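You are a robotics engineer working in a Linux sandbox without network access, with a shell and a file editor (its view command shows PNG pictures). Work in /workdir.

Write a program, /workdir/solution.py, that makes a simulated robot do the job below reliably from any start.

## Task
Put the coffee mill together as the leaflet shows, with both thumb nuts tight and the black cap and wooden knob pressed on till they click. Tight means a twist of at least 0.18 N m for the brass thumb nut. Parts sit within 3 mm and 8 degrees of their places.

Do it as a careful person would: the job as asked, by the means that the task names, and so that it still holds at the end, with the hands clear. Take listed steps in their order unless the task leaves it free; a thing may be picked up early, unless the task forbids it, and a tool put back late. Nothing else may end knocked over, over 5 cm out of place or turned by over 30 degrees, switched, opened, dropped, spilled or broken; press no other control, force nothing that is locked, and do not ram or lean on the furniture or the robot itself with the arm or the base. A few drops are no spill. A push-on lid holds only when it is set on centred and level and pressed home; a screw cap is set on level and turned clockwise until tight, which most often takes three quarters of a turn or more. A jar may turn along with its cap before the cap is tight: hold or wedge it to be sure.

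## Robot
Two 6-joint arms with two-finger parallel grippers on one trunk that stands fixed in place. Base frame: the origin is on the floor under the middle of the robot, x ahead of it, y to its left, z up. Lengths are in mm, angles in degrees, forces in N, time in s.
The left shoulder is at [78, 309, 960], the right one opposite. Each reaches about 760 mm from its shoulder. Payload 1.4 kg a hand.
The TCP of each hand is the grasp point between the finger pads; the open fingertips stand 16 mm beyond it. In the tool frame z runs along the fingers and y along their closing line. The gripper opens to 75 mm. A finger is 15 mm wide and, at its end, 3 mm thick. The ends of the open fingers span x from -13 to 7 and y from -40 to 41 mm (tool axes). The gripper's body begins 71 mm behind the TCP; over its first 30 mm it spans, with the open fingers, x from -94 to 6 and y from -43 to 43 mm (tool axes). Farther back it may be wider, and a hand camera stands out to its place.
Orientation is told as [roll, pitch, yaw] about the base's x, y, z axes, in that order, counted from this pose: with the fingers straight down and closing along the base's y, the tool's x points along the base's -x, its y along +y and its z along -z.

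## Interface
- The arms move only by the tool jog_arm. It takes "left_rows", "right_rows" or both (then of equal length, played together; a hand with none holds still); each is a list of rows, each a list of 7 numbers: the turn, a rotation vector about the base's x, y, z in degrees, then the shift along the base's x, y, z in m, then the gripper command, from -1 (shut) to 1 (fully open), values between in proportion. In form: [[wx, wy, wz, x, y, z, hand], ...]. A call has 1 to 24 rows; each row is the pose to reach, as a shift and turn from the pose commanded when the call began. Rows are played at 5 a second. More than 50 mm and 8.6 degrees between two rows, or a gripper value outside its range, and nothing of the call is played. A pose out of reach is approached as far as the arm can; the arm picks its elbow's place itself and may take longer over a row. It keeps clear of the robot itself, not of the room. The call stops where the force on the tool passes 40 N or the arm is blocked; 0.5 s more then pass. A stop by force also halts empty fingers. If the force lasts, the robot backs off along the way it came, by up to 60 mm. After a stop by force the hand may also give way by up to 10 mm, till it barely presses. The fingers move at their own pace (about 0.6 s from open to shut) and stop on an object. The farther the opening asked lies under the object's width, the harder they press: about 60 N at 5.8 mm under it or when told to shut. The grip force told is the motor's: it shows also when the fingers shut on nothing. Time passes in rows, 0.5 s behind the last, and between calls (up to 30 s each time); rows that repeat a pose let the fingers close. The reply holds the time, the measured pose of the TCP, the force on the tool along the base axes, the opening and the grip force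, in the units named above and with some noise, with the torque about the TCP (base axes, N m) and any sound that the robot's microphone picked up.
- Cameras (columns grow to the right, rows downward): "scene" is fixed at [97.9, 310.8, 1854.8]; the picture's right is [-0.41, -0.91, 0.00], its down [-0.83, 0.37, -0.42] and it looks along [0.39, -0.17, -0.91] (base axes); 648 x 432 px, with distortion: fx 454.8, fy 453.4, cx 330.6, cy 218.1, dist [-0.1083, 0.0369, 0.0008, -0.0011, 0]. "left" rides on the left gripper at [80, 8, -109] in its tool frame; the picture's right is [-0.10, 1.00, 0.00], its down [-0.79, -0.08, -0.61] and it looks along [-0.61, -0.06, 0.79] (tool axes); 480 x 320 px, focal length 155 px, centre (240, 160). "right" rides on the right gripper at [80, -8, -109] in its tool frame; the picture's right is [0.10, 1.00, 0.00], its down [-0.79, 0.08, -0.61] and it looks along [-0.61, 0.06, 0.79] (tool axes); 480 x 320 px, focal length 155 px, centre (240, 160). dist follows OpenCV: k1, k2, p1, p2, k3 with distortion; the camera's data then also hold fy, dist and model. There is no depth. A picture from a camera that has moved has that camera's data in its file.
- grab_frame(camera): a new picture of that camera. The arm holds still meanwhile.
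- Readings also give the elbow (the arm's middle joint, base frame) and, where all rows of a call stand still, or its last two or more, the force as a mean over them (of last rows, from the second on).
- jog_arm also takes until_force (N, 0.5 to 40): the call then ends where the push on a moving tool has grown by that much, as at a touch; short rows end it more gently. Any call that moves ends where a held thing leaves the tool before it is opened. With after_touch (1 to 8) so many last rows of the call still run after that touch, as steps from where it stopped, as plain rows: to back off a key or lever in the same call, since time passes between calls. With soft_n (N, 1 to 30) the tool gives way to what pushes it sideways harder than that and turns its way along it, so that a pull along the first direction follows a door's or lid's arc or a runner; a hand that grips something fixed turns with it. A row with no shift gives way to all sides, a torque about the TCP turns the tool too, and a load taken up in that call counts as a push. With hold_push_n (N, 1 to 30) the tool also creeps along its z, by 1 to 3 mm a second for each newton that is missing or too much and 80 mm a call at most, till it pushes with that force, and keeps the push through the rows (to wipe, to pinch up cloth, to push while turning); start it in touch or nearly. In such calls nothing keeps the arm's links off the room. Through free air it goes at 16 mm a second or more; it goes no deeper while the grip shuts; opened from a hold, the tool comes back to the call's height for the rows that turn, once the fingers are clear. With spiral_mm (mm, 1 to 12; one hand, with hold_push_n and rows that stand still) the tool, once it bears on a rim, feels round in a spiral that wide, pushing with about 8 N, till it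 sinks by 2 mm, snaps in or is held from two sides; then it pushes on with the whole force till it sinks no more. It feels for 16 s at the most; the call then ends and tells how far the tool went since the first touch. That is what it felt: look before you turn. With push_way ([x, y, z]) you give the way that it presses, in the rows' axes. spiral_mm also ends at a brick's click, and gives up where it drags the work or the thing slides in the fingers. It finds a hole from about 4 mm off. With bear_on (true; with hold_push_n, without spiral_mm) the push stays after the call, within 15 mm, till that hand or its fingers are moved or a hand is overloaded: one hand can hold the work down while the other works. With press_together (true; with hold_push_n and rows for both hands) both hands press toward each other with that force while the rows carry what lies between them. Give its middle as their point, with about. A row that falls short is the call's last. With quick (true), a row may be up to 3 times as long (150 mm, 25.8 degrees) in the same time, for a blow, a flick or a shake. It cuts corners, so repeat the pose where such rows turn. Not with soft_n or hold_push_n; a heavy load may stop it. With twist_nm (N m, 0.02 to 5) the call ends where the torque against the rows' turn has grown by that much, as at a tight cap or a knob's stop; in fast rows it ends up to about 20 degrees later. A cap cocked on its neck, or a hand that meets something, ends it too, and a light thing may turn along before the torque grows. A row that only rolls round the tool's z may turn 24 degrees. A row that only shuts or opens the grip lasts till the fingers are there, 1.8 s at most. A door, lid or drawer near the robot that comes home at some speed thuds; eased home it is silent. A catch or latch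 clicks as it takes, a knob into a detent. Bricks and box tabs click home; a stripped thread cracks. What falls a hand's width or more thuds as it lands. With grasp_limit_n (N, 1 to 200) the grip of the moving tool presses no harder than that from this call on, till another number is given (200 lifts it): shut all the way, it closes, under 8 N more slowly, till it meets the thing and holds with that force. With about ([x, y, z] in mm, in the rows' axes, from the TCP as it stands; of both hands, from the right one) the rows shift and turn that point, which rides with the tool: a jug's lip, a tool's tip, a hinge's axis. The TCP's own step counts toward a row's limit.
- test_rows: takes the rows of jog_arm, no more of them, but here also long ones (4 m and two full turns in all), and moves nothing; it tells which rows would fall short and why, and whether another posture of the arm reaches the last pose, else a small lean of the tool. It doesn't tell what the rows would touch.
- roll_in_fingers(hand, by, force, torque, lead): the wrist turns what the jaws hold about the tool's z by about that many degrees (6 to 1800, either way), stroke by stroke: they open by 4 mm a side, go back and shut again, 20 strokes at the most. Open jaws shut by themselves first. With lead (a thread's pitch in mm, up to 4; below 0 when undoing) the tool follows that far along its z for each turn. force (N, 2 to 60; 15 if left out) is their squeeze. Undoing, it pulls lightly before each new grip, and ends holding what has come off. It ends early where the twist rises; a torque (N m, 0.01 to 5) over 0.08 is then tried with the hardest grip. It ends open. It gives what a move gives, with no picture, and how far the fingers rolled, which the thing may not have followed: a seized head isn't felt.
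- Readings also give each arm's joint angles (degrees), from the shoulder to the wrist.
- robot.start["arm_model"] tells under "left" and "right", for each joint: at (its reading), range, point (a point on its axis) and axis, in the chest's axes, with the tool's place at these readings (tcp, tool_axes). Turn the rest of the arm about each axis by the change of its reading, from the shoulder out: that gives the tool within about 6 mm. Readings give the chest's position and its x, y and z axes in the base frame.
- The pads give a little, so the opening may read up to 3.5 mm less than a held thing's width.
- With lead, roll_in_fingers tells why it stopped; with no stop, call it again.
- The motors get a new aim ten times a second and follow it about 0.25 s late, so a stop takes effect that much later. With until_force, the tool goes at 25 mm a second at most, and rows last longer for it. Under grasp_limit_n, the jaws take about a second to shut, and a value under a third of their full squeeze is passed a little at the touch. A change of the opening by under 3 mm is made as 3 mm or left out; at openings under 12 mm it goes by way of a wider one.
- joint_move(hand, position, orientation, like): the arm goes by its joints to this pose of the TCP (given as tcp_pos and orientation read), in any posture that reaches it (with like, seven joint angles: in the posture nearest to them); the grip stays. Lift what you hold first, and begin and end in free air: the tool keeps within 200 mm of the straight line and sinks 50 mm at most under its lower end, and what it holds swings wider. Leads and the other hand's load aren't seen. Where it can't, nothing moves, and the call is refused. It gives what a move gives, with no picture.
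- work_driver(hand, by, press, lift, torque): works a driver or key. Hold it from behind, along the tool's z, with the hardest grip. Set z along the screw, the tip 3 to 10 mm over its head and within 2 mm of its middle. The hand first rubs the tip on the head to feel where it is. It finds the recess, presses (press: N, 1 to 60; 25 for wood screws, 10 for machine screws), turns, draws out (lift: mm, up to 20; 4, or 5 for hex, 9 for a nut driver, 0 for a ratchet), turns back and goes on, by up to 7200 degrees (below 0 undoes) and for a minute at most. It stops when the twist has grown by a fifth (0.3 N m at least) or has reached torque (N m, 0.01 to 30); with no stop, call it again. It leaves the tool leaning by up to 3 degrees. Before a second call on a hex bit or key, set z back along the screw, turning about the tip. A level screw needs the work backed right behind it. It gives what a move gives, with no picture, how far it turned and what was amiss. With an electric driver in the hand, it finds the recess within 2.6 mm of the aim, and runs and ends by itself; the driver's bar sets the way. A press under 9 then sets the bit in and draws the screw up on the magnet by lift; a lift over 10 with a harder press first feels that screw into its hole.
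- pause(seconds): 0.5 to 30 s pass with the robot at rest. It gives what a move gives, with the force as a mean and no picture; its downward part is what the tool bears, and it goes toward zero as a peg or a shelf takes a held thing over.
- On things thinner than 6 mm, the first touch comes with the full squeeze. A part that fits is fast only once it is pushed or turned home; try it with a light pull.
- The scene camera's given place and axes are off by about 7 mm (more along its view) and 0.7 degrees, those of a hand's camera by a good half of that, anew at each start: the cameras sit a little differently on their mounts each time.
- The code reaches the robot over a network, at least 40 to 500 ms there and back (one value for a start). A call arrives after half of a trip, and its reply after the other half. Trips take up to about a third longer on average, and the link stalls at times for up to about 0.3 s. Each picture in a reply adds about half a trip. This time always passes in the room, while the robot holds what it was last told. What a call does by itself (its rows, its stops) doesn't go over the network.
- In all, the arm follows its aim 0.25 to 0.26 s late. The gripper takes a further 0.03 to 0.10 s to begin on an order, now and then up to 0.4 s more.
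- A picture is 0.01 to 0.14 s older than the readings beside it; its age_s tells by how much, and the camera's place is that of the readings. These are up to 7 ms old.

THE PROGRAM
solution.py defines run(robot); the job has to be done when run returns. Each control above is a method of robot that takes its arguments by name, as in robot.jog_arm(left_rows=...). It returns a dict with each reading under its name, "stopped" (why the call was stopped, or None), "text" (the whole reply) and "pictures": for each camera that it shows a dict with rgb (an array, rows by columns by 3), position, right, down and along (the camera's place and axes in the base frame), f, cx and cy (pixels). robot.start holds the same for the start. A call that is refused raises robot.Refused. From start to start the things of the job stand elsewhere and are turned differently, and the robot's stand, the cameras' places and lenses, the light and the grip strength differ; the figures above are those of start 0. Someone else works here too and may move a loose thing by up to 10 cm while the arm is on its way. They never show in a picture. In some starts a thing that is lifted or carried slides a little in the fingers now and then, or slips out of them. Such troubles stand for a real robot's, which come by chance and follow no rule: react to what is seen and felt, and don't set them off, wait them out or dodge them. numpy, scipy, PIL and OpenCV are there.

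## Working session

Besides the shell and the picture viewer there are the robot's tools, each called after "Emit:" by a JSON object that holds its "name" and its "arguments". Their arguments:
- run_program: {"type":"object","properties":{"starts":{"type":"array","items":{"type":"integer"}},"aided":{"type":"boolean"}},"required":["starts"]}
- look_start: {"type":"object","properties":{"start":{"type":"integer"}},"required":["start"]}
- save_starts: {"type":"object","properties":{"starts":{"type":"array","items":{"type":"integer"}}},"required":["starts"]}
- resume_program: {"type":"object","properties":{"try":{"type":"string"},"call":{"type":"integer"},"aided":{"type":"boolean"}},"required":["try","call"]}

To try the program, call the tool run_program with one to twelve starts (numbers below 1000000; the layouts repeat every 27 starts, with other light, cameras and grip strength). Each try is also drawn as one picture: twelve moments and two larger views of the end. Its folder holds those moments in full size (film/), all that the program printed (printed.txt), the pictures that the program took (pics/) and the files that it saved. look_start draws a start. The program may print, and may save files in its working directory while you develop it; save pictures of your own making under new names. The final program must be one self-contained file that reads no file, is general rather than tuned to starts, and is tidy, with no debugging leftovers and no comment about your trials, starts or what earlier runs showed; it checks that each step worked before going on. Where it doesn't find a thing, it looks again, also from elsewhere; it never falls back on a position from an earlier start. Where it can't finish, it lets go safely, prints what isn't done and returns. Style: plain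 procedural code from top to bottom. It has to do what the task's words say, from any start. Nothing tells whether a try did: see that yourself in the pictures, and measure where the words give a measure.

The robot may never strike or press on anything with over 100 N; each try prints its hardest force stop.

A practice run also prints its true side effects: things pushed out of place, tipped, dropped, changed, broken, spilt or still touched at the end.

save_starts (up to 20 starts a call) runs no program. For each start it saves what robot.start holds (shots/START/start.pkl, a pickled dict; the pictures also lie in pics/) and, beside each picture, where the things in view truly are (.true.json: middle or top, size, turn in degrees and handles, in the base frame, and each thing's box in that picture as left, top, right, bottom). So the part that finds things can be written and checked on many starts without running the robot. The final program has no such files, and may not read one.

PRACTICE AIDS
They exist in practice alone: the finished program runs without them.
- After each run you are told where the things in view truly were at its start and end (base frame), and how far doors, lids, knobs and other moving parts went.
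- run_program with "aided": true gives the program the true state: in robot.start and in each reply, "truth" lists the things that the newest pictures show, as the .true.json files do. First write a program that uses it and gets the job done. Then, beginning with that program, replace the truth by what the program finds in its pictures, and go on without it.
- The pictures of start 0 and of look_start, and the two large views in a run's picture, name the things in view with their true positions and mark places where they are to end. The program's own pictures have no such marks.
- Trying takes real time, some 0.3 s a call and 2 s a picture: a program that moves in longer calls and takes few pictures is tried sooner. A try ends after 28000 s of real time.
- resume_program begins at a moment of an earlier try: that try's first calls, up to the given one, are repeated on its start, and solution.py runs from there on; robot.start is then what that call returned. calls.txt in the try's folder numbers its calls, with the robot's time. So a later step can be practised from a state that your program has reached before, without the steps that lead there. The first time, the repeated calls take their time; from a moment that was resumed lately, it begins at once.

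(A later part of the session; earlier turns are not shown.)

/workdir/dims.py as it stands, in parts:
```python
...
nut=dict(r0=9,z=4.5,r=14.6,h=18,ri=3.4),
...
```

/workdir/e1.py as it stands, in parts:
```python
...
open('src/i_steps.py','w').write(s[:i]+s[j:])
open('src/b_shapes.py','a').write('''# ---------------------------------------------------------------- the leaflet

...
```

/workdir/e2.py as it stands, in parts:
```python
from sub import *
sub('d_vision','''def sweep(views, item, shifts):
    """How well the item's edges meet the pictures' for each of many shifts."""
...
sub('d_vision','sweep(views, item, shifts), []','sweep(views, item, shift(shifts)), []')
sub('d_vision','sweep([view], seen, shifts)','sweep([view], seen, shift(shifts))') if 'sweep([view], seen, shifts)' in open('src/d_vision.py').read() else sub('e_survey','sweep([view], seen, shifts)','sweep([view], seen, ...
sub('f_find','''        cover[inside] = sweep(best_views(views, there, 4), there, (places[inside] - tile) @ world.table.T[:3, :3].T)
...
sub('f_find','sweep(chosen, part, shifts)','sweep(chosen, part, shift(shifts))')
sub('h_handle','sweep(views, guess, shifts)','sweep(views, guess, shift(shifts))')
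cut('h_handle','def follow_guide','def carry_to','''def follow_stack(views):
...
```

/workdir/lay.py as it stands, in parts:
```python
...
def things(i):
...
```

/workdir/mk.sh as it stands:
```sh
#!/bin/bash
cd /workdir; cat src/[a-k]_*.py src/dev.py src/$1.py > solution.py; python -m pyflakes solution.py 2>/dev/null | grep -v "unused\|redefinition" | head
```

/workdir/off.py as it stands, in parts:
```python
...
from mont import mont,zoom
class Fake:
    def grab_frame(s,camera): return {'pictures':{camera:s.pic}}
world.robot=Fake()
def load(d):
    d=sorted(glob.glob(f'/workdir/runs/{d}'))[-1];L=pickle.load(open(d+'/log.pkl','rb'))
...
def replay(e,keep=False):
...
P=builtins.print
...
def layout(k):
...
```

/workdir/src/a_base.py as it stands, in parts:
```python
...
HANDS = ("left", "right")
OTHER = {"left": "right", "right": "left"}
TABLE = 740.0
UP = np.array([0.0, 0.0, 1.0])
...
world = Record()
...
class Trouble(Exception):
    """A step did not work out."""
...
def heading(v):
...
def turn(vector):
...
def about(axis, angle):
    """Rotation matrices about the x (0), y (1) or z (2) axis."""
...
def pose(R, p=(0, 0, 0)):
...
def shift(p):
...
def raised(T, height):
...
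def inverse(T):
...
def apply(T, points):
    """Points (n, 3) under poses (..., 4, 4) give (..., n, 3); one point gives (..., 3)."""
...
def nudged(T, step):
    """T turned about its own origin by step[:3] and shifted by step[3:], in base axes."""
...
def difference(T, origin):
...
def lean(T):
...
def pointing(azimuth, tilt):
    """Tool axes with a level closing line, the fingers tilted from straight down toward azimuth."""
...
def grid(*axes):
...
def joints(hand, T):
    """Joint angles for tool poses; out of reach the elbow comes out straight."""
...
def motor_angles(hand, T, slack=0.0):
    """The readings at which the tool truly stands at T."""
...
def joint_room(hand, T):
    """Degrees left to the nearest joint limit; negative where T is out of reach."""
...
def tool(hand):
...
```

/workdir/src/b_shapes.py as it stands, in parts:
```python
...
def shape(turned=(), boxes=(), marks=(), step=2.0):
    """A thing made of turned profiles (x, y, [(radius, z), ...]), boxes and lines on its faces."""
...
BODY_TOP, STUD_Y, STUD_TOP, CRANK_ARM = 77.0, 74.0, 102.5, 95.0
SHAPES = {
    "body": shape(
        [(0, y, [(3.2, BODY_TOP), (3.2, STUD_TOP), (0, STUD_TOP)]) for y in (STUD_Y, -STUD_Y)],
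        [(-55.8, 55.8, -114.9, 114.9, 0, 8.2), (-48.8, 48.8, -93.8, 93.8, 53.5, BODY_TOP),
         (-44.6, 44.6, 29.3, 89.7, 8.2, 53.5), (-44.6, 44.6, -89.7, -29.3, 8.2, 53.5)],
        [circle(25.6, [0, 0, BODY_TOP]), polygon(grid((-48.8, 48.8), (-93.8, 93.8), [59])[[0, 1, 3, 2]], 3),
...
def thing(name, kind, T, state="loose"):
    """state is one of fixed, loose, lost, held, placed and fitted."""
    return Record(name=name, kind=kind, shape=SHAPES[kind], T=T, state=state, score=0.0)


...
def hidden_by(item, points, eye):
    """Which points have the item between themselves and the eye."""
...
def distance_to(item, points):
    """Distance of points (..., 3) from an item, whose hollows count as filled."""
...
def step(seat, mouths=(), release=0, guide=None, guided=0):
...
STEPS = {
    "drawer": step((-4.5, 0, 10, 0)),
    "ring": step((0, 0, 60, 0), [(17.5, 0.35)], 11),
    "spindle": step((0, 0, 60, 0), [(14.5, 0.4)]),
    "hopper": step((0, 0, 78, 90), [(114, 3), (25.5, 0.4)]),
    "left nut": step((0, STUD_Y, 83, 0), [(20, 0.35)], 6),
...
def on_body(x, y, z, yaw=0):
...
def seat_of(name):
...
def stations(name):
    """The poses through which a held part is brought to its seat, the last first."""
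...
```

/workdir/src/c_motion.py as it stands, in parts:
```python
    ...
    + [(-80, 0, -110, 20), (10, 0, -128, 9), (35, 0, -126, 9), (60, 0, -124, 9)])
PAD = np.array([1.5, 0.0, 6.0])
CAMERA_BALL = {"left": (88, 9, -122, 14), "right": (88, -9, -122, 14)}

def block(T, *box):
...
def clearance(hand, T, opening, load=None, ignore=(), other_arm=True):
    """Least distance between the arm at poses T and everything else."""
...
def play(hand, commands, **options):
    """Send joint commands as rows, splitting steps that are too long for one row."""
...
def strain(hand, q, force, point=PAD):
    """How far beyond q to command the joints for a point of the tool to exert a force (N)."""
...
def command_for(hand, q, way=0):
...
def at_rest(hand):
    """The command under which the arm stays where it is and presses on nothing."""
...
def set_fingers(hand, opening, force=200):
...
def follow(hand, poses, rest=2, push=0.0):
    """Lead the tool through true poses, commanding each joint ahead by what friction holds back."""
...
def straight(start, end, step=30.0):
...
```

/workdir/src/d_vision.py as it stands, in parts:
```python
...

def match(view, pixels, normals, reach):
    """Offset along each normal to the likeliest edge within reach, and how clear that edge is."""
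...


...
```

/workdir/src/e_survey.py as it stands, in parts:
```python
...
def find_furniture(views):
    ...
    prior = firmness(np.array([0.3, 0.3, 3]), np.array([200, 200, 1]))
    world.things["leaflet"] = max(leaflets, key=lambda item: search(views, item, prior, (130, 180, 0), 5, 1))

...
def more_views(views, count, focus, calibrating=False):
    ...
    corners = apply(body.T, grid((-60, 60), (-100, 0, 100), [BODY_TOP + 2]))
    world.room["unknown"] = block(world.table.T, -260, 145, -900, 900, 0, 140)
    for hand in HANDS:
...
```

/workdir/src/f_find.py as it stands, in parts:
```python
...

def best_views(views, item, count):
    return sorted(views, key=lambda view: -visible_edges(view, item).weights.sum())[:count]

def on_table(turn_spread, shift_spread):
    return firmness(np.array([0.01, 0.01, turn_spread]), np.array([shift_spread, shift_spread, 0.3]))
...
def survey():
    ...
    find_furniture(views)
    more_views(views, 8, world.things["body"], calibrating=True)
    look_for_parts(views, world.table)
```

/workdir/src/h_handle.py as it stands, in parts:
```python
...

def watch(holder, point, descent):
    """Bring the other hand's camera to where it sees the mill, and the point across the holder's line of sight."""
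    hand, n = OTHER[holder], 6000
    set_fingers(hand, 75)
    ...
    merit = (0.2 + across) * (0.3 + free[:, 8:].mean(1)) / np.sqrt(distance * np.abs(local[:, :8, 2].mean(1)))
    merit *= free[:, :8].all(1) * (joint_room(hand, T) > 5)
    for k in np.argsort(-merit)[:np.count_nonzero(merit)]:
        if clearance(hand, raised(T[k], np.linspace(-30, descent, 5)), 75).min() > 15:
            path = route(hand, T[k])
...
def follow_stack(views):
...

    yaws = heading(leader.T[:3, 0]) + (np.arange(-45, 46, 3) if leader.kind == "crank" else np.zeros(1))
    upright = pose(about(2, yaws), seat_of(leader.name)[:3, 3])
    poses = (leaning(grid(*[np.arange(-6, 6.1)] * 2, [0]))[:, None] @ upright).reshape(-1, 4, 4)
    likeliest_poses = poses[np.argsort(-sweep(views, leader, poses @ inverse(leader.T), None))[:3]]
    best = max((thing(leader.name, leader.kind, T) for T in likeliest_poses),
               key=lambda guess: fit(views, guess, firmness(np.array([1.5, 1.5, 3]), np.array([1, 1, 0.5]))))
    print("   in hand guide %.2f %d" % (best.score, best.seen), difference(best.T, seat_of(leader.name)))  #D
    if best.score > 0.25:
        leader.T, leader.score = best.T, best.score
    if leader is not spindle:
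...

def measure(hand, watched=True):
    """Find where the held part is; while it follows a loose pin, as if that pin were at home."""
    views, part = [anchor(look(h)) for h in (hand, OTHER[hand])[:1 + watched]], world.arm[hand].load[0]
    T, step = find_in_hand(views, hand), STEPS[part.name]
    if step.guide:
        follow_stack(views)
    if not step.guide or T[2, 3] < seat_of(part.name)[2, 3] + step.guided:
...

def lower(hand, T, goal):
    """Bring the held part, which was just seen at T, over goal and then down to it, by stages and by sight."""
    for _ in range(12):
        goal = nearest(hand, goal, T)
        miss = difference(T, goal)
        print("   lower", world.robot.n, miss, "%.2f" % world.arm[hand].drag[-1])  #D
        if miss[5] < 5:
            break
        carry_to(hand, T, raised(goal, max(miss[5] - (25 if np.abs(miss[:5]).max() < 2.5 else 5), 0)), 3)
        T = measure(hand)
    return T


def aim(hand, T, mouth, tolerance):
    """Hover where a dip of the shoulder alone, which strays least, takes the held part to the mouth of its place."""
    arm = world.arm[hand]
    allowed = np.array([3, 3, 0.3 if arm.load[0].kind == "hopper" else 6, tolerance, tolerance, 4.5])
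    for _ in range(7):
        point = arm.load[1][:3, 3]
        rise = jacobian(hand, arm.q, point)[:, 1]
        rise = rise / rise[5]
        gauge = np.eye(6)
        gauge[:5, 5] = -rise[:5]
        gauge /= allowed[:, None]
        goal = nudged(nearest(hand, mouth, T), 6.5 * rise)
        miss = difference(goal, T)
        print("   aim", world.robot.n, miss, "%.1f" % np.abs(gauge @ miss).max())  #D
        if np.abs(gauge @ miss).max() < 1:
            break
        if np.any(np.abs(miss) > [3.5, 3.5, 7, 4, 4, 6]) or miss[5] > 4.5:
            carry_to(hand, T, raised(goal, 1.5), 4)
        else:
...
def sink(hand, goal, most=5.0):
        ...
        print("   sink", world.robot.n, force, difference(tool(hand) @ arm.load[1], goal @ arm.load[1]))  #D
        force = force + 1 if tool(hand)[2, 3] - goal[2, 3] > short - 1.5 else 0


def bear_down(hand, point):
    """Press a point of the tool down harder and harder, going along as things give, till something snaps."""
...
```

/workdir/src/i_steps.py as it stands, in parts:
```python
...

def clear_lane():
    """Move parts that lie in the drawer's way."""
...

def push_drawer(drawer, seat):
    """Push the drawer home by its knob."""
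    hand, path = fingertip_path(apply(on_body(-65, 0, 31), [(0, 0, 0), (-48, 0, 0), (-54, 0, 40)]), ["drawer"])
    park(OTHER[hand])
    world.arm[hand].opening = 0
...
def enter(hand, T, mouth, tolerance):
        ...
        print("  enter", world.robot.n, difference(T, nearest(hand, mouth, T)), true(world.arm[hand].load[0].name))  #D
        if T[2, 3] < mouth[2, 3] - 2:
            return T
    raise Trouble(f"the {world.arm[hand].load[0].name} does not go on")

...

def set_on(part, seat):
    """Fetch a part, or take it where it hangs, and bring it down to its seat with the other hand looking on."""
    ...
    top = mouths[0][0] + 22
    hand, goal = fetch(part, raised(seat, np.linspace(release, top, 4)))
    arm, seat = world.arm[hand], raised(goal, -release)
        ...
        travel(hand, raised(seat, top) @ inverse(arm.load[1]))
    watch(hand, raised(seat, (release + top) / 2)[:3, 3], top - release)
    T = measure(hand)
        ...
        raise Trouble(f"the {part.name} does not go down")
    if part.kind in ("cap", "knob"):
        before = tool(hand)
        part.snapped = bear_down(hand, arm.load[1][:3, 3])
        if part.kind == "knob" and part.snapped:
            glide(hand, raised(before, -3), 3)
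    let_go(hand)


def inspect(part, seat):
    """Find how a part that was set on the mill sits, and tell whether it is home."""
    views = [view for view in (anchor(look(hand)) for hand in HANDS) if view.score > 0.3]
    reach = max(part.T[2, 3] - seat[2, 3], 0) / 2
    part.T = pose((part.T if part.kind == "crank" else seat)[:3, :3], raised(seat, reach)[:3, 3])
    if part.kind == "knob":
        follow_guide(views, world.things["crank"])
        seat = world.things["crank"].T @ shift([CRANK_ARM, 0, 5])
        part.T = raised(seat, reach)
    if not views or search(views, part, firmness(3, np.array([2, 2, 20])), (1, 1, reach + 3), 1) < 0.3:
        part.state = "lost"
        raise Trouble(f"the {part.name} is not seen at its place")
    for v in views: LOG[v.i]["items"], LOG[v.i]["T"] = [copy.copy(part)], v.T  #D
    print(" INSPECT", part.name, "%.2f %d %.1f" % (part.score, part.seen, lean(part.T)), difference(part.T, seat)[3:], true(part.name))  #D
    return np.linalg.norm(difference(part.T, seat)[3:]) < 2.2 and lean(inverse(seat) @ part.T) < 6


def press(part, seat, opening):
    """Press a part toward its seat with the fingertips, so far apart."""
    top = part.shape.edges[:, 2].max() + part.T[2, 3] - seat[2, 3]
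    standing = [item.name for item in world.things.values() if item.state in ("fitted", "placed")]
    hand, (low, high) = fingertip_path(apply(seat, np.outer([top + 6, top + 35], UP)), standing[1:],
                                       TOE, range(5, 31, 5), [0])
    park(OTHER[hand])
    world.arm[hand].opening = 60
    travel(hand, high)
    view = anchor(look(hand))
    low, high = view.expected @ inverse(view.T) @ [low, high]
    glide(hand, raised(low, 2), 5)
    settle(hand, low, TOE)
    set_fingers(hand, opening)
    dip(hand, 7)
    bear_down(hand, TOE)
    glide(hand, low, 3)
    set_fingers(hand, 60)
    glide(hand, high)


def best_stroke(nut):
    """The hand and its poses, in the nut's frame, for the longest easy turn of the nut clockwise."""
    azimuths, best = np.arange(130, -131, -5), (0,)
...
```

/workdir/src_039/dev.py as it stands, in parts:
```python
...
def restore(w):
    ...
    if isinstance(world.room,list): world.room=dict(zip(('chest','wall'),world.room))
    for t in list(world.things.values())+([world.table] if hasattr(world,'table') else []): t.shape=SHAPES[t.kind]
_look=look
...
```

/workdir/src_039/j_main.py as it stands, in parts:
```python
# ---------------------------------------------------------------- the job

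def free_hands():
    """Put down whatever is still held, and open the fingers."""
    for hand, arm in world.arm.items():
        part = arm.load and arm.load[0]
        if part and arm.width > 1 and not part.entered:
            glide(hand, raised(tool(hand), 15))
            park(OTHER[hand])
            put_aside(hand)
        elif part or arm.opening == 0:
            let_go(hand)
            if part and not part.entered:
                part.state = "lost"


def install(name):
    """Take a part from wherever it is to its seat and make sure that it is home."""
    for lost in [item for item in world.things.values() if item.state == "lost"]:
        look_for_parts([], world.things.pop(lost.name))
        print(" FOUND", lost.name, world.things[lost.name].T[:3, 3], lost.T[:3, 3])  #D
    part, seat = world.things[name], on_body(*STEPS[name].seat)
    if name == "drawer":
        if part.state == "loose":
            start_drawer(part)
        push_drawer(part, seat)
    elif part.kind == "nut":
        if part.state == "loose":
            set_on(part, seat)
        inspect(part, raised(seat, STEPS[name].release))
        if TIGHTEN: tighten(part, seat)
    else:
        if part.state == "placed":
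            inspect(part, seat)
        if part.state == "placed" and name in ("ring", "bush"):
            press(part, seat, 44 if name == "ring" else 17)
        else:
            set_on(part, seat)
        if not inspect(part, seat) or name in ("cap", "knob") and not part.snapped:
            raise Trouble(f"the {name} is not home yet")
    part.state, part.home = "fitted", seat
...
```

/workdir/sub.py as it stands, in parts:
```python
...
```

View /workdir/v/a.png

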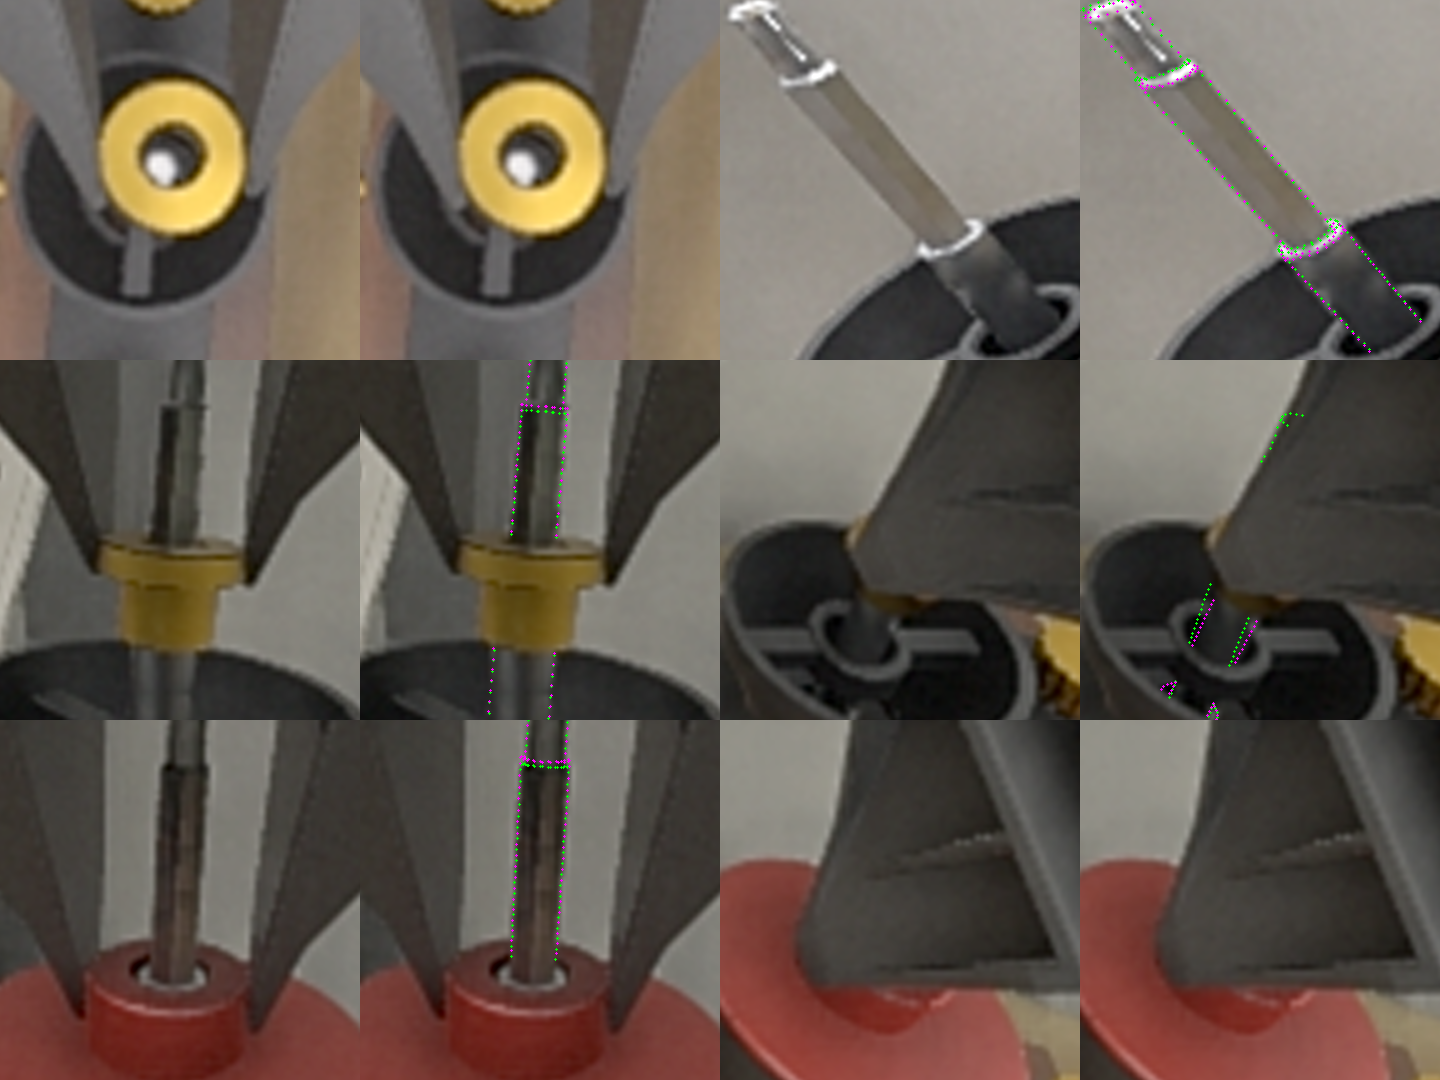

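```bash
cd /workdir && cat > e3.py <<'EOF'
from sub import *
cut('h_handle','    yaws = heading(leader.T','    print("   in hand guide','''    yaws = heading(leader.T[:3, 0]) + (np.arange(-45, 46, 3) if leader.kind == "crank" else np.zeros(1))
    options = grid(*[np.arange(-6, 6.1)] * 2, [0], yaws)
    upright = pose(about(2, options[:, 3]), seat_of(leader.name)[:3, 3])
    poses = leaning(options[:, :3]) @ upright
    scores = sweep(views, leader, poses @ inverse(leader.T), None) - 0.002 * lean(poses) ** 2
    guesses = {k: thing(leader.name, leader.kind, poses[k]) for k in np.argsort(-scores)[:3]}
    prior = firmness(np.array([0.6, 0.6, 3]), 0.6)
    best = guesses[max(guesses, key=lambda k: fit(views, guesses[k], prior, expected=upright[k]))]
''')
EOF
python e3.py
python t1.py 039_start15 039_start12 2>&1 | grep -v "in hand" | sed 's/  */ /g;s/array//' | awk 'NR%2==0' | cut -c1-90; python t1.py 039_start17 2>&1 | grep -v "in hand" | sed 's/  */ /g;s/array//' | awk 'NR%4==0' | head -6| cut -c1-90;  python t1.py 039_start0 039_start4 039_start8 2>&1 | grep -v "in hand" | sed 's/  */ /g;s/array//' | awk '$3!=p{print} {p=$3}' | cut -c1-90
```

```text
15 184 bush 0.61 0.61 tip [0.4 0.2] old [1.1 0.3] mid [0.3 0.2] 0.1 [] 0.05s
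15 196 bush 0.48 0.48 tip [ 1.5 -0. ] old [1.6 0. ] mid [0.9 0. ] 0.5 [] 0.05s
15 208 bush 0.55 0.55 tip [ 3.9 -1.8] old [ 1.8 -2.4] mid [ 2.4 -0.9] 1.5 [] 0.05s
15 232 lid 0.48 0.48 tip [-2.2 1.6] old [ 0.8 -0.6] mid [-1.3 0.9] 1.1 [] 0.06s
15 244 lid 0.56 0.56 tip [-1.6 0.5] old [-2.2 0.6] mid [-0.9 0.4] 0.6 [] 0.05s
15 263 dial 0.54 0.54 tip [-2.9 1.1] old [-3.3 0.9] mid [-1.6 0.7] 1.2 [] 0.05s
15 275 dial 0.62 0.62 tip [-1.5 -0.2] old [-5. 1.3] mid [-0.9 -0.1] 0.6 [] 0.05s
15 299 crank 0.61 0.65 tip [-3. 0.6] old [-3.1 0.4] mid [-1. 0.2] 1.8 [] 0.08s
15 327 crank 0.63 0.52 tip [-2.2 0.6] old [1.1 0.2] mid [-0.7 0.1] 1.4 [] 0.07s
15 363 crank 0.65 0.41 tip [-1.7 0.3] old [ 4.3 -0.4] mid [-0.5 0. ] 1.1 [] 0.07s
15 382 cap 0.61 0.40 tip [-2.3 0.2] old [ 5.4 -0.4] mid [-0.7 -0. ] 1.4 [] 0.20s
15 394 cap 0.64 0.47 tip [-2.1 -0.1] old [ 5.4 -0.4] mid [-0.7 -0. ] 1.3 [] 0.20s
15 406 cap 0.63 0.49 tip [-2.7 0.2] old [ 5.4 -0.4] mid [-0.8 0.1] 1.6 [] 0.20s
15 418 cap 0.54 0.48 tip [-1.9 -0.5] old [ 5.4 -0.4] mid [-0.6 -0.2] 1.2 [] 0.20s
12 180 bush 0.54 0.54 tip [-0.4 -0.3] old [-0.5 -0.2] mid [-0.2 -0.2] 0.2 [] 0.06s
12 192 bush 0.57 0.57 tip [-0. 0.] old [-0.1 -0.1] mid [ 0. -0.1] 0.1 [] 0.05s
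12 216 lid 0.53 0.53 tip [-1.5 0.2] old [-1.8 0.3] mid [-0.7 0.2] 0.7 [] 0.06s
12 228 lid 0.52 0.52 tip [-0.2 0.4] old [-0.7 0.1] mid [-0.1 0.1] 0.3 [] 0.05s
12 240 lid 0.60 0.60 tip [0.8 0.8] old [6. 4.6] mid [0.4 0.5] 0.4 [] 0.04s
12 259 dial 0.61 0.61 tip [-0.5 0.3] old [7.6 6.6] mid [-0.3 0.1] 0.2 [] 0.05s
12 271 dial 0.58 0.58 tip [1.9 3.5] old [5.8 6.7] mid [1.1 2.1] 1.4 [] 0.05s
12 283 dial 0.62 0.62 tip [3.3 0.9] old [3.2 1.3] mid [1.9 0.5] 1.2 [] 0.04s
12 302 crank 0.64 0.56 tip [1.7 1.2] old [1.5 1. ] mid [0.5 0.4] 1.3 [] 0.08s
12 321 cap 0.53 0.54 tip [1.4 0.6] old [1.5 0.5] mid [0.5 0.2] 0.9 [] 0.22s
12 333 cap 0.59 0.00 tip [1.6 0.5] old [2. 0.5] mid [0.5 0.2] 1.0 [] 0.19s
12 352 knob 0.46 0.00 tip [-0.1 -1.4] old [2. 0.5] mid [-0. -0.4] 0.8 [] 0.18s
17 214 bush 0.43 0.43 tip [1.7 0.3] old [ 4. -0.7] mid [1. 0.2] 0.6 [] 0.04s
17 238 bush 0.38 0.38 tip [2.1 0.7] old [13.3 -3.3] mid [1.3 0.5] 0.8 [] 0.04s
17 262 bush 0.35 0.35 tip [1.3 1.7] old [17.7 -3.9] mid [0.8 1. ] 0.8 [] 0.04s
17 286 bush 0.38 0.38 tip [1.7 1.1] old [17.7 -4.4] mid [1. 0.6] 0.7 [] 0.04s
17 320 lid 0.51 0.51 tip [0.9 0.1] old [17.6 -4.3] mid [ 0.4 -0.1] 0.4 [] 0.05s
17 344 lid 0.47 0.47 tip [1.9 2.7] old [17.6 -4.3] mid [1.2 1.9] 0.9 [] 0.05s
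```

```bash
cd /workdir && cat > e4.py <<'EOF'
from sub import *
sub('h_handle','firmness(np.array([0.6, 0.6, 3]), 0.6)','firmness(np.array([0.9, 0.9, 3]), 0.6)')
sub('h_handle','''def watch(holder, point, descent):
    """Bring the other hand's camera to where it sees the mill, and the point across the holder's line of sight."""
''','''def watch(holder, point, move):
    """Bring the other camera, clear of the holder's move, to see the mill and the point across the holder's sight."""
''')
sub('h_handle','''    merit *= free[:, :8].all(1) * (joint_room(hand, T) > 5)
''','''    merit *= free[:, :8].all(1) & (joint_room(hand, T) > 5) & ~hidden_by(world.things["body"], point - 120 * rays, point)
''')
sub('h_handle','raised(T[k], np.linspace(-30, descent, 5)), 75)','shift(np.linspace(-30 * UP, -move, 5)) @ T[k], 75)')
sub('h_handle','''def measure(hand, watched=True):''','def measure(hand):')
sub('h_handle','(hand, OTHER[hand])[:1 + watched]]','(hand, OTHER[hand])]')
sub('h_handle','''    if step.guide:
        follow_stack''','''    if part.kind == "knob" and not part.entered and choose_end(views, part, 0.2):
        world.arm[hand].load = part, inverse(tool(hand)) @ part.T
        raise Trouble("the knob is upside down")
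    if step.guide:
        follow_stack''')
cut('h_handle','def lower','def aim','''def lower(hand, T, goal):
    """Bring the held part, which was just seen at T, over goal and then down to it, by stages and by sight."""
    heights = []
    while len(heights) < 5 or heights[-1] < heights[-5] - 3:
        goal = nearest(hand, goal, T)
        miss = difference(T, goal)
        print("   lower", world.robot.n, miss, "%.2f" % world.arm[hand].drag[-1])  #D
        if miss[5] < 5:
            return T
        carry_to(hand, T, raised(goal, max(miss[5] - (25 if np.abs(miss[:5]).max() < 2.5 else 5), 0)), 3)
        T = measure(hand)
        heights.append(T[2, 3])
    raise Trouble(f"the {world.arm[hand].load[0].name} sticks")


def line_up(hand, T, goal, point, allowed):
    """Bring a point of the held part, just seen at T, to where it is at goal, to within what is allowed."""
    for _ in range(4):
        miss = difference(goal @ shift(point), T @ shift(point))
        print("   line", world.robot.n, miss)  #D
        if np.all(np.abs(miss) < allowed):
            break
        wanted = goal @ inverse(T) @ tool(hand)
        if np.any(np.abs(miss) > [3.5, 3.5, 7, 9, 5, 6]):
            carry_to(hand, T, goal, 4)
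        settle(hand, wanted, apply(world.arm[hand].load[1], point), np.diag(1.4 / allowed))
        T = measure(hand)
    return T


''')
sub('h_handle','''        force = force + 1 if tool(hand)[2, 3] - goal[2, 3] > short - 1.5 else 0
''','''        force = force + 1 if tool(hand)[2, 3] - goal[2, 3] > short - 1.5 else 0
        if np.hypot(*difference(tool(hand), goal)[3:5]) > 6:
            break
''')
cut('h_handle','def bear_down',None,'''def clicked():
    """Whether a catch was heard since the last part left the table."""
    return "snap" in world.heard or "click" in world.heard


def bear_down(hand, point):
    """Press a point of the tool down harder and harder, partly going along as things give, till there is a sound."""
    arm, start, heard = world.arm[hand], tool(hand), world.heard
    for force in range(5, 33, 3):
        plumb = motor_angles(hand, raised(start, tool(hand)[2, 3] - start[2, 3]))
        try:
            play(hand, [command_for(hand, (arm.q + plumb) / 2) + strain(hand, arm.q, -force * UP, point)] * 5)
        except Trouble:
            break
        print("   bear", force, difference(tool(hand) @ shift(point), start @ shift(point)), world.reply[hand + "_wrist_force"])  #D
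        if world.heard != heard or np.linalg.norm(difference(tool(hand), start)[3:]) > 45:
            break
    for share in (0.6, 0.4, 0):
        play(hand, np.linspace(arm.command, share * arm.command + (1 - share) * at_rest(hand), 4))
    print("  borne", force, world.heard)  #D


def easiest_path(paths, opening, ignore=()):
    """The hand, and the one of the paths along which it passes most easily."""
    merit = np.array([ease(hand, paths, opening, ignore) for hand in HANDS])
    k, best = np.unravel_index(merit.argmax(), merit.shape)
    print("   path", HANDS[k], merit.max(), joints(HANDS[k], paths[best, 0]))  #D
    if merit.max() <= 0:
        raise Trouble("the fingers cannot get there")
    return HANDS[k], paths[best]


def directions(tilts, rolls):
    azimuth, tilt, roll = grid(range(-90, 91, 10), tilts, rolls).T
    return (pointing(azimuth, tilt) @ about(2, roll))[:, None]


''')
sub('c_motion','PAD = np.array([1.5, 0.0, 6.0])\n','PAD, TIP, TOE = np.array([(1.5, 0, 6), (4, 0, 15), (-1, 0, 15)])  # Where the fingers grip, push ahead and press down.\n')
cut('i_steps','def clear_lane','def push_drawer','''def clear_the_way():
    """While the mill is bare, move the parts that lie in the drawer's way or would be hard to get at later."""
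    for part in [world.things[name] for name in STEPS if name != "drawer"]:
        if distance_to(world.drawer_lane, apply(part.T, part.shape.edges[:, :3])).min() < 8 or shut_in_later(part):
            move_away(part)


def start_drawer(drawer):
    """Bring the drawer's nose over the ledge and into the slot by small steps, then slide it most of the way in."""
    hand, _ = fetch(drawer)
    inside, *_, above = stations("drawer")
    travel(hand, above @ inverse(world.arm[hand].load[1]))
    watch(hand, on_body(-65, 0, 35)[:3, 3], difference(inside, above)[3:])
    T = measure(hand)
    for x, z in ((-104, 15), (-98, 12.5), (-92, 12), (-86, 11.5), (-80, 11.5)):
        T = line_up(hand, T, on_body(x, 0, z), [39.5, 0, 0], np.array([1.8, 2.5, 1.8, 2.5, 0.9, 1.1]))
    for goal in (on_body(-60, 0, 11.5), raised(inside, -1.5)):
        carry_to(hand, T, goal, 4)
        T = measure(hand)
        print("  drawer", difference(T, on_body(0, 0, 0)))  #D
        if np.linalg.norm(difference(T, goal)[3:]) > 15:
            carry_to(hand, T, on_body(-104, 0, 12), 4)
            raise Trouble("the drawer does not go in")
    drawer.entered = True
    let_go(hand)


''')
sub('i_steps','''    hand, path = fingertip_path(apply(on_body(-65, 0, 31), [(0, 0, 0), (-48, 0, 0), (-54, 0, 40)]), ["drawer"])
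''','''    points = apply(on_body(-65, 0, 31), [(0, 0, 0), (-50, 0, 0), (-56, 0, 40)])
    hand, path = easiest_path(pose(directions(range(0, 66, 8), range(-90, 91, 30)), points) @ shift(-TIP), 0, ["drawer"])
''')
sub('i_steps','''        if T[2, 3] < mouth[2, 3] - 2:
            return T
    raise Trouble(f"the {world.arm[hand].load[0].name} does not go on")''','''        *aside, depth = mouth[:3, 3] - T[:3, 3]
        if depth > 2 and np.hypot(*aside) < tolerance + 4:
            return T
        dip(hand, -max(depth + 3, 2))
        T = measure(hand)
    raise Trouble(f"the {world.arm[hand].load[0].name} does not go on")''')
sub('i_steps','hand, goal = fetch(part, raised(seat, np.linspace(release, top, 4)))','hand, goal = fetch(part)')
sub('i_steps','def set_on(part, seat):','def set_on(part):')
sub('i_steps','[:3, 3], top - release)','[:3, 3], (release - top) * UP)')
sub('i_steps','''    if part.kind in ("cap", "knob"):
        before = tool(hand)
        part.snapped = bear_down(hand, arm.load[1][:3, 3])
        if part.kind == "knob" and part.snapped:
            glide(hand, raised(before, -3), 3)
''','''    if part.kind == "cap":
        bear_down(hand, arm.load[1][:3, 3])
''')
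cut('i_steps','def inspect','def best_stroke','''def inspect(part, seat):
    """Find how a part that was set on the mill sits, and tell whether it is home."""
    views = [view for view in (anchor(look(hand)) for hand in HANDS) if view.score > 0.3]
    if not views:
        raise Trouble("the mill is not seen")
    reach = max(part.T[2, 3] - seat[2, 3], 0) / 2
    sway = max(seat[2, 3] - TABLE - 110, 0) / 25
    if STEPS[part.name].guide:
        follow_stack(views)
    if part.kind == "knob":
        seat = world.things["crank"].T @ shift([CRANK_ARM, 0, 5])
    part.T = pose((part.T if part.kind == "crank" else seat)[:3, :3], raised(seat, reach)[:3, 3])
    if search(views, part, firmness(3, np.array([2, 2, 20])), (1 + sway, 1 + sway, reach + 3), 1) < 0.3:
        part.state = "lost"
        raise Trouble(f"the {part.name} is not seen at its place")
    for v in views: LOG[v.i]["items"], LOG[v.i]["T"] = [copy.copy(part)], v.T  #D
    print(" INSPECT", part.name, "%.2f %d %.1f" % (part.score, part.seen, lean(part.T)), difference(part.T, seat)[3:], true(part.name))  #D
    *aside, height = difference(part.T, seat)[3:]
    return height < 2.2 and np.hypot(*aside) < 2.2 + sway and lean(inverse(seat) @ part.T) < 6


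def press(part, seat, opening):
    """Press a part toward its seat with the fingertips, so far apart."""
    top = part.shape.edges[:, 2].max() + part.T[2, 3] - seat[2, 3]
    standing = [name for name in STEPS if world.things[name].state in ("fitted", "placed")]
    paths = pose(directions(range(5, 31, 5), [0]), apply(seat, np.outer([top + 6, top + 35], UP))) @ shift(-TOE)
    hand, (low, high) = easiest_path(paths, 0, standing)
    park(OTHER[hand])
    world.arm[hand].opening = 60
    travel(hand, high)
    view = anchor(look(hand))
    low, high = view.expected @ inverse(view.T) @ [low, high]
    glide(hand, raised(low, 2), 5)
    settle(hand, low, TOE)
    set_fingers(hand, opening)
    dip(hand, 7)
    bear_down(hand, TOE)
    glide(hand, low, 3)
    set_fingers(hand, 60)
    glide(hand, high)


def pinch_knob(knob):
    """Press the knob home between the fingers, one of them under the crank; then set the crank straight."""
    crank = world.things["crank"]
    middle = inverse(crank.T) @ pose(crank.T[:3, :3], apply(knob.T, [0, 0, 39]) + apply(crank.T, [CRANK_ARM, 0, 0]))
    middle = np.array([CRANK_ARM, 0, (apply(inverse(crank.T) @ knob.T, [0, 0, 39])[2]) / 2])
    paths = pose(directions([90], (-90, 90)), apply(crank.T, middle)) @ shift(-PAD - np.outer([0, 20, 45], UP))
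    hand, path = easiest_path(paths, 75, ["knob"])
    park(OTHER[hand])
    world.arm[hand].opening = 75
    travel(hand, path[2])
    for back in (25, 0, 0):
        view = anchor(look(hand))
        follow_stack([view])
        place = view.expected @ inverse(view.T) @ crank.T
        R = turn(np.degrees(np.cross(UP, place[:3, 2]))) @ path[0, :3, :3]
        goal = pose(R, apply(place, middle)) @ shift(-PAD - back * UP)
        if np.abs(difference(goal, tool(hand))).max() > 6:
            glide(hand, goal, 4)
        settle(hand, goal)
    set_fingers(hand, 0, 50)
    print("  pinched", world.arm[hand].width, world.reply[hand + "_gripper_force"], world.heard, difference(tool(hand), goal), difference(crank.T, seat_of("crank")))  #D
    goal = place @ inverse(crank.T) @ seat_of("crank") @ inverse(place) @ tool(hand)
    if np.abs(difference(goal, tool(hand))).max() > 6:
        follow(hand, straight(place, goal @ inverse(tool(hand)) @ place, 0.2) @ inverse(place) @ tool(hand))
    settle(hand, goal)
    crank.T, knob.T = seat_of("crank"), seat_of("knob")
    set_fingers(hand, 75)
    glide(hand, goal @ shift(-50 * UP), 4)


''')
sub('i_steps','''    middle = inverse(crank.T) @ pose(crank.T[:3, :3], apply(knob.T, [0, 0, 39]) + apply(crank.T, [CRANK_ARM, 0, 0]))
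    middle = np.array([CRANK_ARM, 0, (apply(inverse(crank.T) @ knob.T, [0, 0, 39])[2]) / 2])
''','''    middle = [CRANK_ARM, 0, apply(inverse(crank.T) @ knob.T, [0, 0, 39])[2] / 2]
''')
sub('i_steps','''    goal = place @ inverse(crank.T) @ seat_of("crank") @ inverse(place) @ tool(hand)
    if np.abs(difference(goal, tool(hand))).max() > 6:
        follow(hand, straight(place, goal @ inverse(tool(hand)) @ place, 0.2) @ inverse(place) @ tool(hand))
    settle(hand, goal)
    crank.T, knob.T = seat_of("crank"), seat_of("knob")
    set_fingers(hand, 75)
    glide(hand, goal @ shift(-50 * UP), 4)
''','''    amiss = difference(seat_of("crank"), crank.T)
    arc = nudged(place, np.outer(np.linspace(0, 1, 16), amiss)) @ inverse(place) @ tool(hand)
    if abs(amiss[2]) > 4:
        follow(hand, arc)
    settle(hand, arc[-1])
    crank.T, knob.T = seat_of("crank"), seat_of("crank") @ inverse(crank.T) @ knob.T
    set_fingers(hand, 75)
    glide(hand, arc[-1] @ shift(-50 * UP), 4)
''')
open('src/j_main.py','w').write('''# ---------------------------------------------------------------- the job

def free_hands():
    """Put down whatever is still held, and open the fingers."""
    for hand, arm in world.arm.items():
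        part = arm.load and arm.load[0]
        if part and arm.width > 1 and not part.entered:
            glide(hand, raised(tool(hand), 15))
            park(OTHER[hand])
            put_down(hand)
        elif part or arm.opening == 0:
            let_go(hand)
            if part and not part.entered:
                part.state = "lost"


def find_lost():
    for lost in [item for item in world.things.values() if item.state == "lost"]:
        try:
            look_for_parts([], world.things.pop(lost.name))
            print(" FOUND", lost.name, world.things[lost.name].T[:3, 3], lost.T[:3, 3])  #D
        finally:
            world.things.setdefault(lost.name, lost)
            world.room.pop("unknown", None)


def install(name):
    """Take a part from wherever it is to its seat and make sure that it is home."""
    part, seat = world.things[name], seat_of(name)
    if part.state == "loose":
        (start_drawer if name == "drawer" else set_on)(part)
    if name == "drawer":
        push_drawer(part, seat)
    elif part.kind == "nut":
        inspect(part, seat)
        if TIGHTEN: tighten(part, seat)
    elif not is_home(part, seat):
        if name in ("ring", "bush"):
            press(part, seat, 44 if name == "ring" else 17)
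        else:
            (pinch_knob if name == "knob" else set_on)(part)
        if not is_home(part, seat):
            raise Trouble(f"the {name} is not home yet")
    part.state = "fitted"
    mark(name[:6].strip().replace(" ", ""))  #D


def is_home(part, seat):
    return inspect(part, seat) and (clicked() or part.kind not in ("cap", "knob"))


def persist(action, *arguments):
    """Try an action again and again, each time from free hands and with all parts found."""
    for tries_left in range(7, -1, -1):
        try:
            free_hands()
            find_lost()
            return action(*arguments)
        except (Trouble, world.robot.Refused) as trouble:
            print(f"Trouble: {trouble}")
            print(" TROUBLE at", world.robot.n, [f.name for f in traceback.extract_tb(trouble.__traceback__)[1:]], [true(a) for a in arguments])  #D
            if not tries_left:
                raise


def assemble():
    persist(clear_the_way)
    mark("clear")  #D
    for name in STEPS:
        if world.things[name].state == "fitted": continue  #D
        persist(install, name)


''')
sub('e_survey','-260, 145, -900','-260, 150, -900')
sub('f_find','''    more_views(views, 8, world.things["body"], calibrating=True)
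''','''    more_views(views, 8, world.things["body"], calibrating=True)
    find_furniture(views)
''')
EOF
python e4.py; ./mk.sh ex3; grep -n "home\b" src/*.py | grep "\.home"
```

```text
(no output)
```

```bash
cd /workdir && cat > e5.py <<'EOF'
from sub import *
sub('e_survey','''    world.things["leaflet"] = max(leaflets, key=lambda item: search(views, item''','''    views = best_views(views, leaflets[3], 6)
    world.things["leaflet"] = max(leaflets, key=lambda item: search(views, item''')
s=open('src/f_find.py').read();i=s.index('def best_views');j=s.index('def on_table');b=s[i:j];open('src/f_find.py','w').write(s[:i]+s[j:])
sub('d_vision','def match(',b+'def match(')
sub('b_shapes',', score=0.0)',', score=0.0, entered=False)')
sub('j_main','''            world.things.setdefault(lost.name, lost)
''','''            lost.state = "placed" if lost.entered else "lost"
            world.things.setdefault(lost.name, lost)
''')
sub('dev',"t.shape=SHAPES[t.kind]","t.shape=SHAPES[t.kind];vars(t).setdefault('entered',False);vars(t).setdefault('score',0.)\n    world.room.setdefault('shoulders',block(np.eye(4),-200,105,-360,360,900,1020))")
sub('/workdir/off.py','class Fake:\n','class Fake:\n    class Refused(Exception): pass\n    n=0;truth=None\n')
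EOF
python e5.py
cat > kinsim.py <<'EOF'
exec(open('/workdir/off.py').read())
L=load('039_start12');V0={h:replay([e for e in L[8:] if e['hand']==h][0]) for h in HANDS}
class Any(dict):
    def __missing__(s,k): return {}
LOG=Any();world.reply=Any();OUT=[];TIGHTEN=True
def print(*a):
    s=' '.join(map(str,a))
    if s.startswith((' plan',' away','Trouble',' TROUBLE','   path')): OUT.append(' '.join(s.split()))
def put(h,T):
    a=world.arm[h];a.slack=np.zeros(6);a.q=motor_angles(h,T);a.command=a.q;a.way=np.zeros(6)
    if not a.load: a.width=a.opening
    else: a.load[0].T=tool(h)@a.load[1]
def follow(h,poses,rest=2,push=0):
    poses=np.asarray(poses);a=world.arm[h];by=[f.name for f in traceback.extract_stack()[-4:-1]]
    r=joint_room(h,poses).min();c=clearance(h,poses,max(a.opening,a.width) if a.load else a.opening,ignore=[CUR[0]]).min()
    if r<0 or c<2: OUT.append('  !! %s %s room %.0f gap %.1f'%(CUR[0],by,r,c))
    put(h,poses[-1])
def settle(h,T,*a,**k): follow(h,[T])
def sink(h,T,*a): follow(h,[T])
def dip(h,d): put(h,raised(tool(h),-d))
def bear_down(h,p): world.heard+='snap'
def set_fingers(h,o,f=200):
    a=world.arm[h];a.opening=o;a.width=o or CUR[1];world.heard+='snap'*(f==50)
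def look(h):
    v=copy.copy(V0[h]);v.q=world.arm[h].q;v.slack=0;place_camera(v);v.i=0;return v
anchor=lambda v:v
def recheck(*a): pass
def follow_stack(v): pass
def find_in_hand(v,h): return world.arm[h].load[0].T
def choose_end(*a): return False
def find_flats(h,T,m,t): put(h,raised(nearest(h,m,T),-5)@inverse(T)@tool(h));return measure(h)
_pick=pick;CUR=['',0]
def pick(p,m): CUR[:]=p.name,m.width;_pick(p,m)
def inspect(p,s):
    first=not hasattr(p,'once');p.once=1;p.T=s
    return not(first and p.name in('ring','bush'))
def search(v,it,*a):
    it.score=1;it.n=getattr(it,'n',0)+1
    if it.n>1: it.T=seat_of(it.name)
    return 1
def tighten(nut,seat):
    h,s=best_stroke(nut);park(OTHER[h]);world.arm[h].opening=45;travel(h,shift(nut.T[:3,3]+30*UP)@s[0]);put(h,shift(nut.T[:3,3])@s[-1]);let_go(h)
    if len(s)<13: OUT.append('  !! stroke %d'%len(s))
_watch=watch
def watch(h,p,m):
    q=world.arm[OTHER[h]].q;_watch(h,p,m)
    if q is world.arm[OTHER[h]].q: OUT.append('  !! no watch')
def mark(t): pass
for k in map(int,sys.argv[1:]):
    t=time.time();layout(k);OUT.clear()
    for h in HANDS: put(h,tool(h))
    try: assemble();r='ok'
    except Trouble as e: r='FAIL %s'%e
    except Exception: r=traceback.format_exc()[-600:]
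    P('==',k,r,'%.0fs'%(time.time()-t))
    for s in OUT:
        w=s.split()
        if not(w[0]=='plan' and 'True' in s and float(s.split('True')[1].split()[0])>0.3) and not(w[0]=='path' and float(w[2])>0.4): P('  ',s[:150])
    sys.stdout.flush()
EOF
export OMP_NUM_THREADS=1 OPENBLAS_NUM_THREADS=1; (python kinsim.py 0 1 > v/k0.txt 2>&1 & python kinsim.py 2 3 > v/k1.txt 2>&1; wait); cat v/k0.txt v/k1.txt | uniq -c | head -70
```

```text
      1 == 0 ok 9s
      1    away dial left 0.28 0.98 0.99 w 23
      1      !! stroke 12
      1    plan bush left True 0.18 0.99 0.31 w 26 [ 7. 26. 151. -44. 5. 4.]
      1    plan crank right False 0.25 0.95 0.96 w 23 [ 14. 61. 63. 29. -9. -18.]
      1    plan knob right True 0.28 0.85 0.99 w 27 [ -3. 38. 124. 10. 29. -106.]
      1 == 1 ok 30s
      1    away ring left CRAMPED merit 2.3 gap 3.1 room 11 slant -12 rise 0.0 w 4
      1      !! ring ['pick', 'pick', 'travel'] room -4 gap 1.0
      1      !! ring ['pick', 'pick', 'glide'] room 15 gap 1.9
      1    Trouble: the left arm has no clear way
      1    TROUBLE at 0 ['clear_the_way', 'move_away', 'put_down', 'travel'] []
      1    Trouble: the left arm has no clear way
      1    TROUBLE at 0 ['free_hands', 'put_down', 'travel'] []
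      1    Trouble: the left arm has no clear way
      1    TROUBLE at 0 ['free_hands', 'put_down', 'travel'] []
      1      !! ring ['persist', 'free_hands', 'glide'] room -4 gap 6.7
      1      !! ring ['free_hands', 'put_down', 'travel'] room -4 gap 5.0
      1    away dial right 0.28 0.99 0.99 w 23
      1    plan bush left True 0.18 0.95 0.30 w 26 [ 14. 35. 130. -32. 2. 2.]
      1    plan crank right False 0.25 0.99 0.95 w 23 [ 24. 21. 135. 24. 0. 48.]
      1      !! no watch
      1 == 2 ok 28s
      1    away ring left CRAMPED merit 1.7 gap 2.0 room 11 slant -6 rise 0.0 w 4
      1      !! ring ['pick', 'pick', 'travel'] room -4 gap 6.1
      1      !! ring ['pick', 'pick', 'glide'] room 17 gap 1.7
      1      !! ring ['pick', 'pick', 'settle'] room 20 gap 1.8
      1    away right nut right 0.28 0.95 0.99 w 29
      1    away knob right CRAMPED merit -0.5 gap 2.4 room 34 slant 18 rise 2.5 w 27
      1    plan bush left True 0.18 0.94 0.30 w 26 [ 15. 34. 125. -12. -37. -43.]
      1    plan knob left False 0.20 0.76 0.99 w 27 [ -1. 40. 103. 33. 9. 60.]
      1 == 3 FAIL the drawer cannot be gripped the right way round 84s
      1    away lid right 0.29 0.99 0.99 w 29
      1    away crank right 0.24 0.94 0.98 w 23
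      1    plan drawer left False CRAMPED merit 9.0 gap 9.4 room 46 slant 0 rise 0.0 w 3 [-36. 53. 76. 22. 28. 42.]
      1    Trouble: the left arm has no clear way
      1    TROUBLE at 0 ['install', 'start_drawer', 'fetch', 'put_down', 'travel'] [[]]
      1    plan drawer left False CRAMPED merit 9.0 gap 17.9 room 24 slant 0 rise 0.0 w 3 [-46. 43. 96. 52. -7. 35.]
      1    plan drawer left False CRAMPED merit 9.0 gap 13.9 room 27 slant 0 rise 0.0 w 3 [-40. 36. 108. 48. 0. -1.]
      1    plan drawer left False CRAMPED merit 9.0 gap 28.2 room 26 slant 0 rise 0.0 w 3 [-45. 36. 107. 49. -1. 4.]
      1    plan drawer left False CRAMPED merit 9.0 gap 38.9 room 23 slant 0 rise 0.0 w 3 [-50. 40. 100. 52. 0. -1.]
      1    plan drawer left False CRAMPED merit 9.0 gap 17.0 room 28 slant 0 rise 0.0 w 3 [-38. 34. 112. 46. -2. 7.]
      1    Trouble: the drawer cannot be gripped the right way round
      1    TROUBLE at 0 ['install', 'start_drawer', 'fetch'] [[]]
      1    plan drawer left False CRAMPED merit 9.0 gap 27.0 room 27 slant 0 rise 0.0 w 3 [-44. 35. 110. 47. -1. 3.]
      1    plan drawer left False CRAMPED merit 9.0 gap 19.9 room 29 slant 0 rise 0.0 w 3 [-39. 32. 116. 45. -2. 8.]
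      1    plan drawer left False CRAMPED merit 9.0 gap 33.0 room 27 slant 0 rise 0.0 w 3 [-47. 36. 108. 48. 1. -4.]
      1    plan drawer left False CRAMPED merit 9.0 gap 26.7 room 26 slant 0 rise 0.0 w 3 [-47. 37. 106. 49. -1. 5.]
      1    plan drawer left False CRAMPED merit 9.0 gap 34.3 room 28 slant 0 rise 0.0 w 3 [-45. 34. 111. 47. 1. -6.]
      1    Trouble: the drawer cannot be gripped the right way round
      1    TROUBLE at 0 ['install', 'start_drawer', 'fetch'] [[]]
      1    plan drawer left False CRAMPED merit 9.0 gap 35.2 room 26 slant 0 rise 0.0 w 3 [-47. 36. 107. 48. 1. -4.]
      1    plan drawer left False CRAMPED merit 9.0 gap 26.0 room 30 slant 0 rise 0.0 w 3 [-37. 31. 117. 44. 1. -4.]
      1    plan drawer left False CRAMPED merit 9.0 gap 16.3 room 31 slant 0 rise 0.0 w 3 [-36. 29. 120. 43. -1. 5.]
      1    plan drawer left False CRAMPED merit 9.0 gap 23.7 room 28 slant 0 rise 0.0 w 3 [-44. 33. 113. 46. -1. 2.]
      1    plan drawer left False CRAMPED merit 9.0 gap 35.8 room 29 slant 0 rise 0.0 w 3 [-43. 32. 116. 45. 2. -8.]
      1    Trouble: the drawer cannot be gripped the right way round
      1    TROUBLE at 0 ['install', 'start_drawer', 'fetch'] [[]]
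      1    plan drawer left False CRAMPED merit 9.0 gap 16.6 room 30 slant 0 rise 0.0 w 3 [-38. 30. 118. 44. -2. 7.]
      1    plan drawer left False CRAMPED merit 9.0 gap 33.2 room 32 slant 0 rise 0.0 w 3 [-36. 28. 122. 42. 3. -15.]
      1    plan drawer left False CRAMPED merit 9.0 gap 18.4 room 30 slant 0 rise 0.0 w 3 [-35. 31. 117. 44. 1. -6.]
      1    plan drawer left False CRAMPED merit 9.0 gap 15.3 room 29 slant 0 rise 0.0 w 3 [-36. 33. 114. 45. -1. 5.]
      1    plan drawer left False CRAMPED merit 9.0 gap 26.3 room 27 slant 0 rise 0.0 w 3 [-44. 35. 109. 48. 2. -7.]
      1    Trouble: the drawer cannot be gripped the right way round
      1    TROUBLE at 0 ['install', 'start_drawer', 'fetch'] [[]]
      1    plan drawer left False CRAMPED merit 9.0 gap 28.5 room 31 slant 0 rise 0.0 w 3 [-36. 29. 120. 43. 1. -5.]
      1    plan drawer left False CRAMPED merit 9.0 gap 14.8 room 31 slant 0 rise 0.0 w 3 [-31. 30. 119. 43. 0. -0.]
      1    plan drawer left False CRAMPED merit 9.0 gap 18.0 room 33 slant 0 rise 0.0 w 3 [-25. 24. 129. 39. 1. -6.]
      1    plan drawer left False CRAMPED merit 9.0 gap 18.6 room 33 slant 0 rise 0.0 w 3 [-14. 25. 127. 40. -1. 3.]
      1    plan drawer left False CRAMPED merit 9.0 gap 14.6 room 33 slant 0 rise 0.0 w 3 [-24. 24. 128. 40. -1. 3.]
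```

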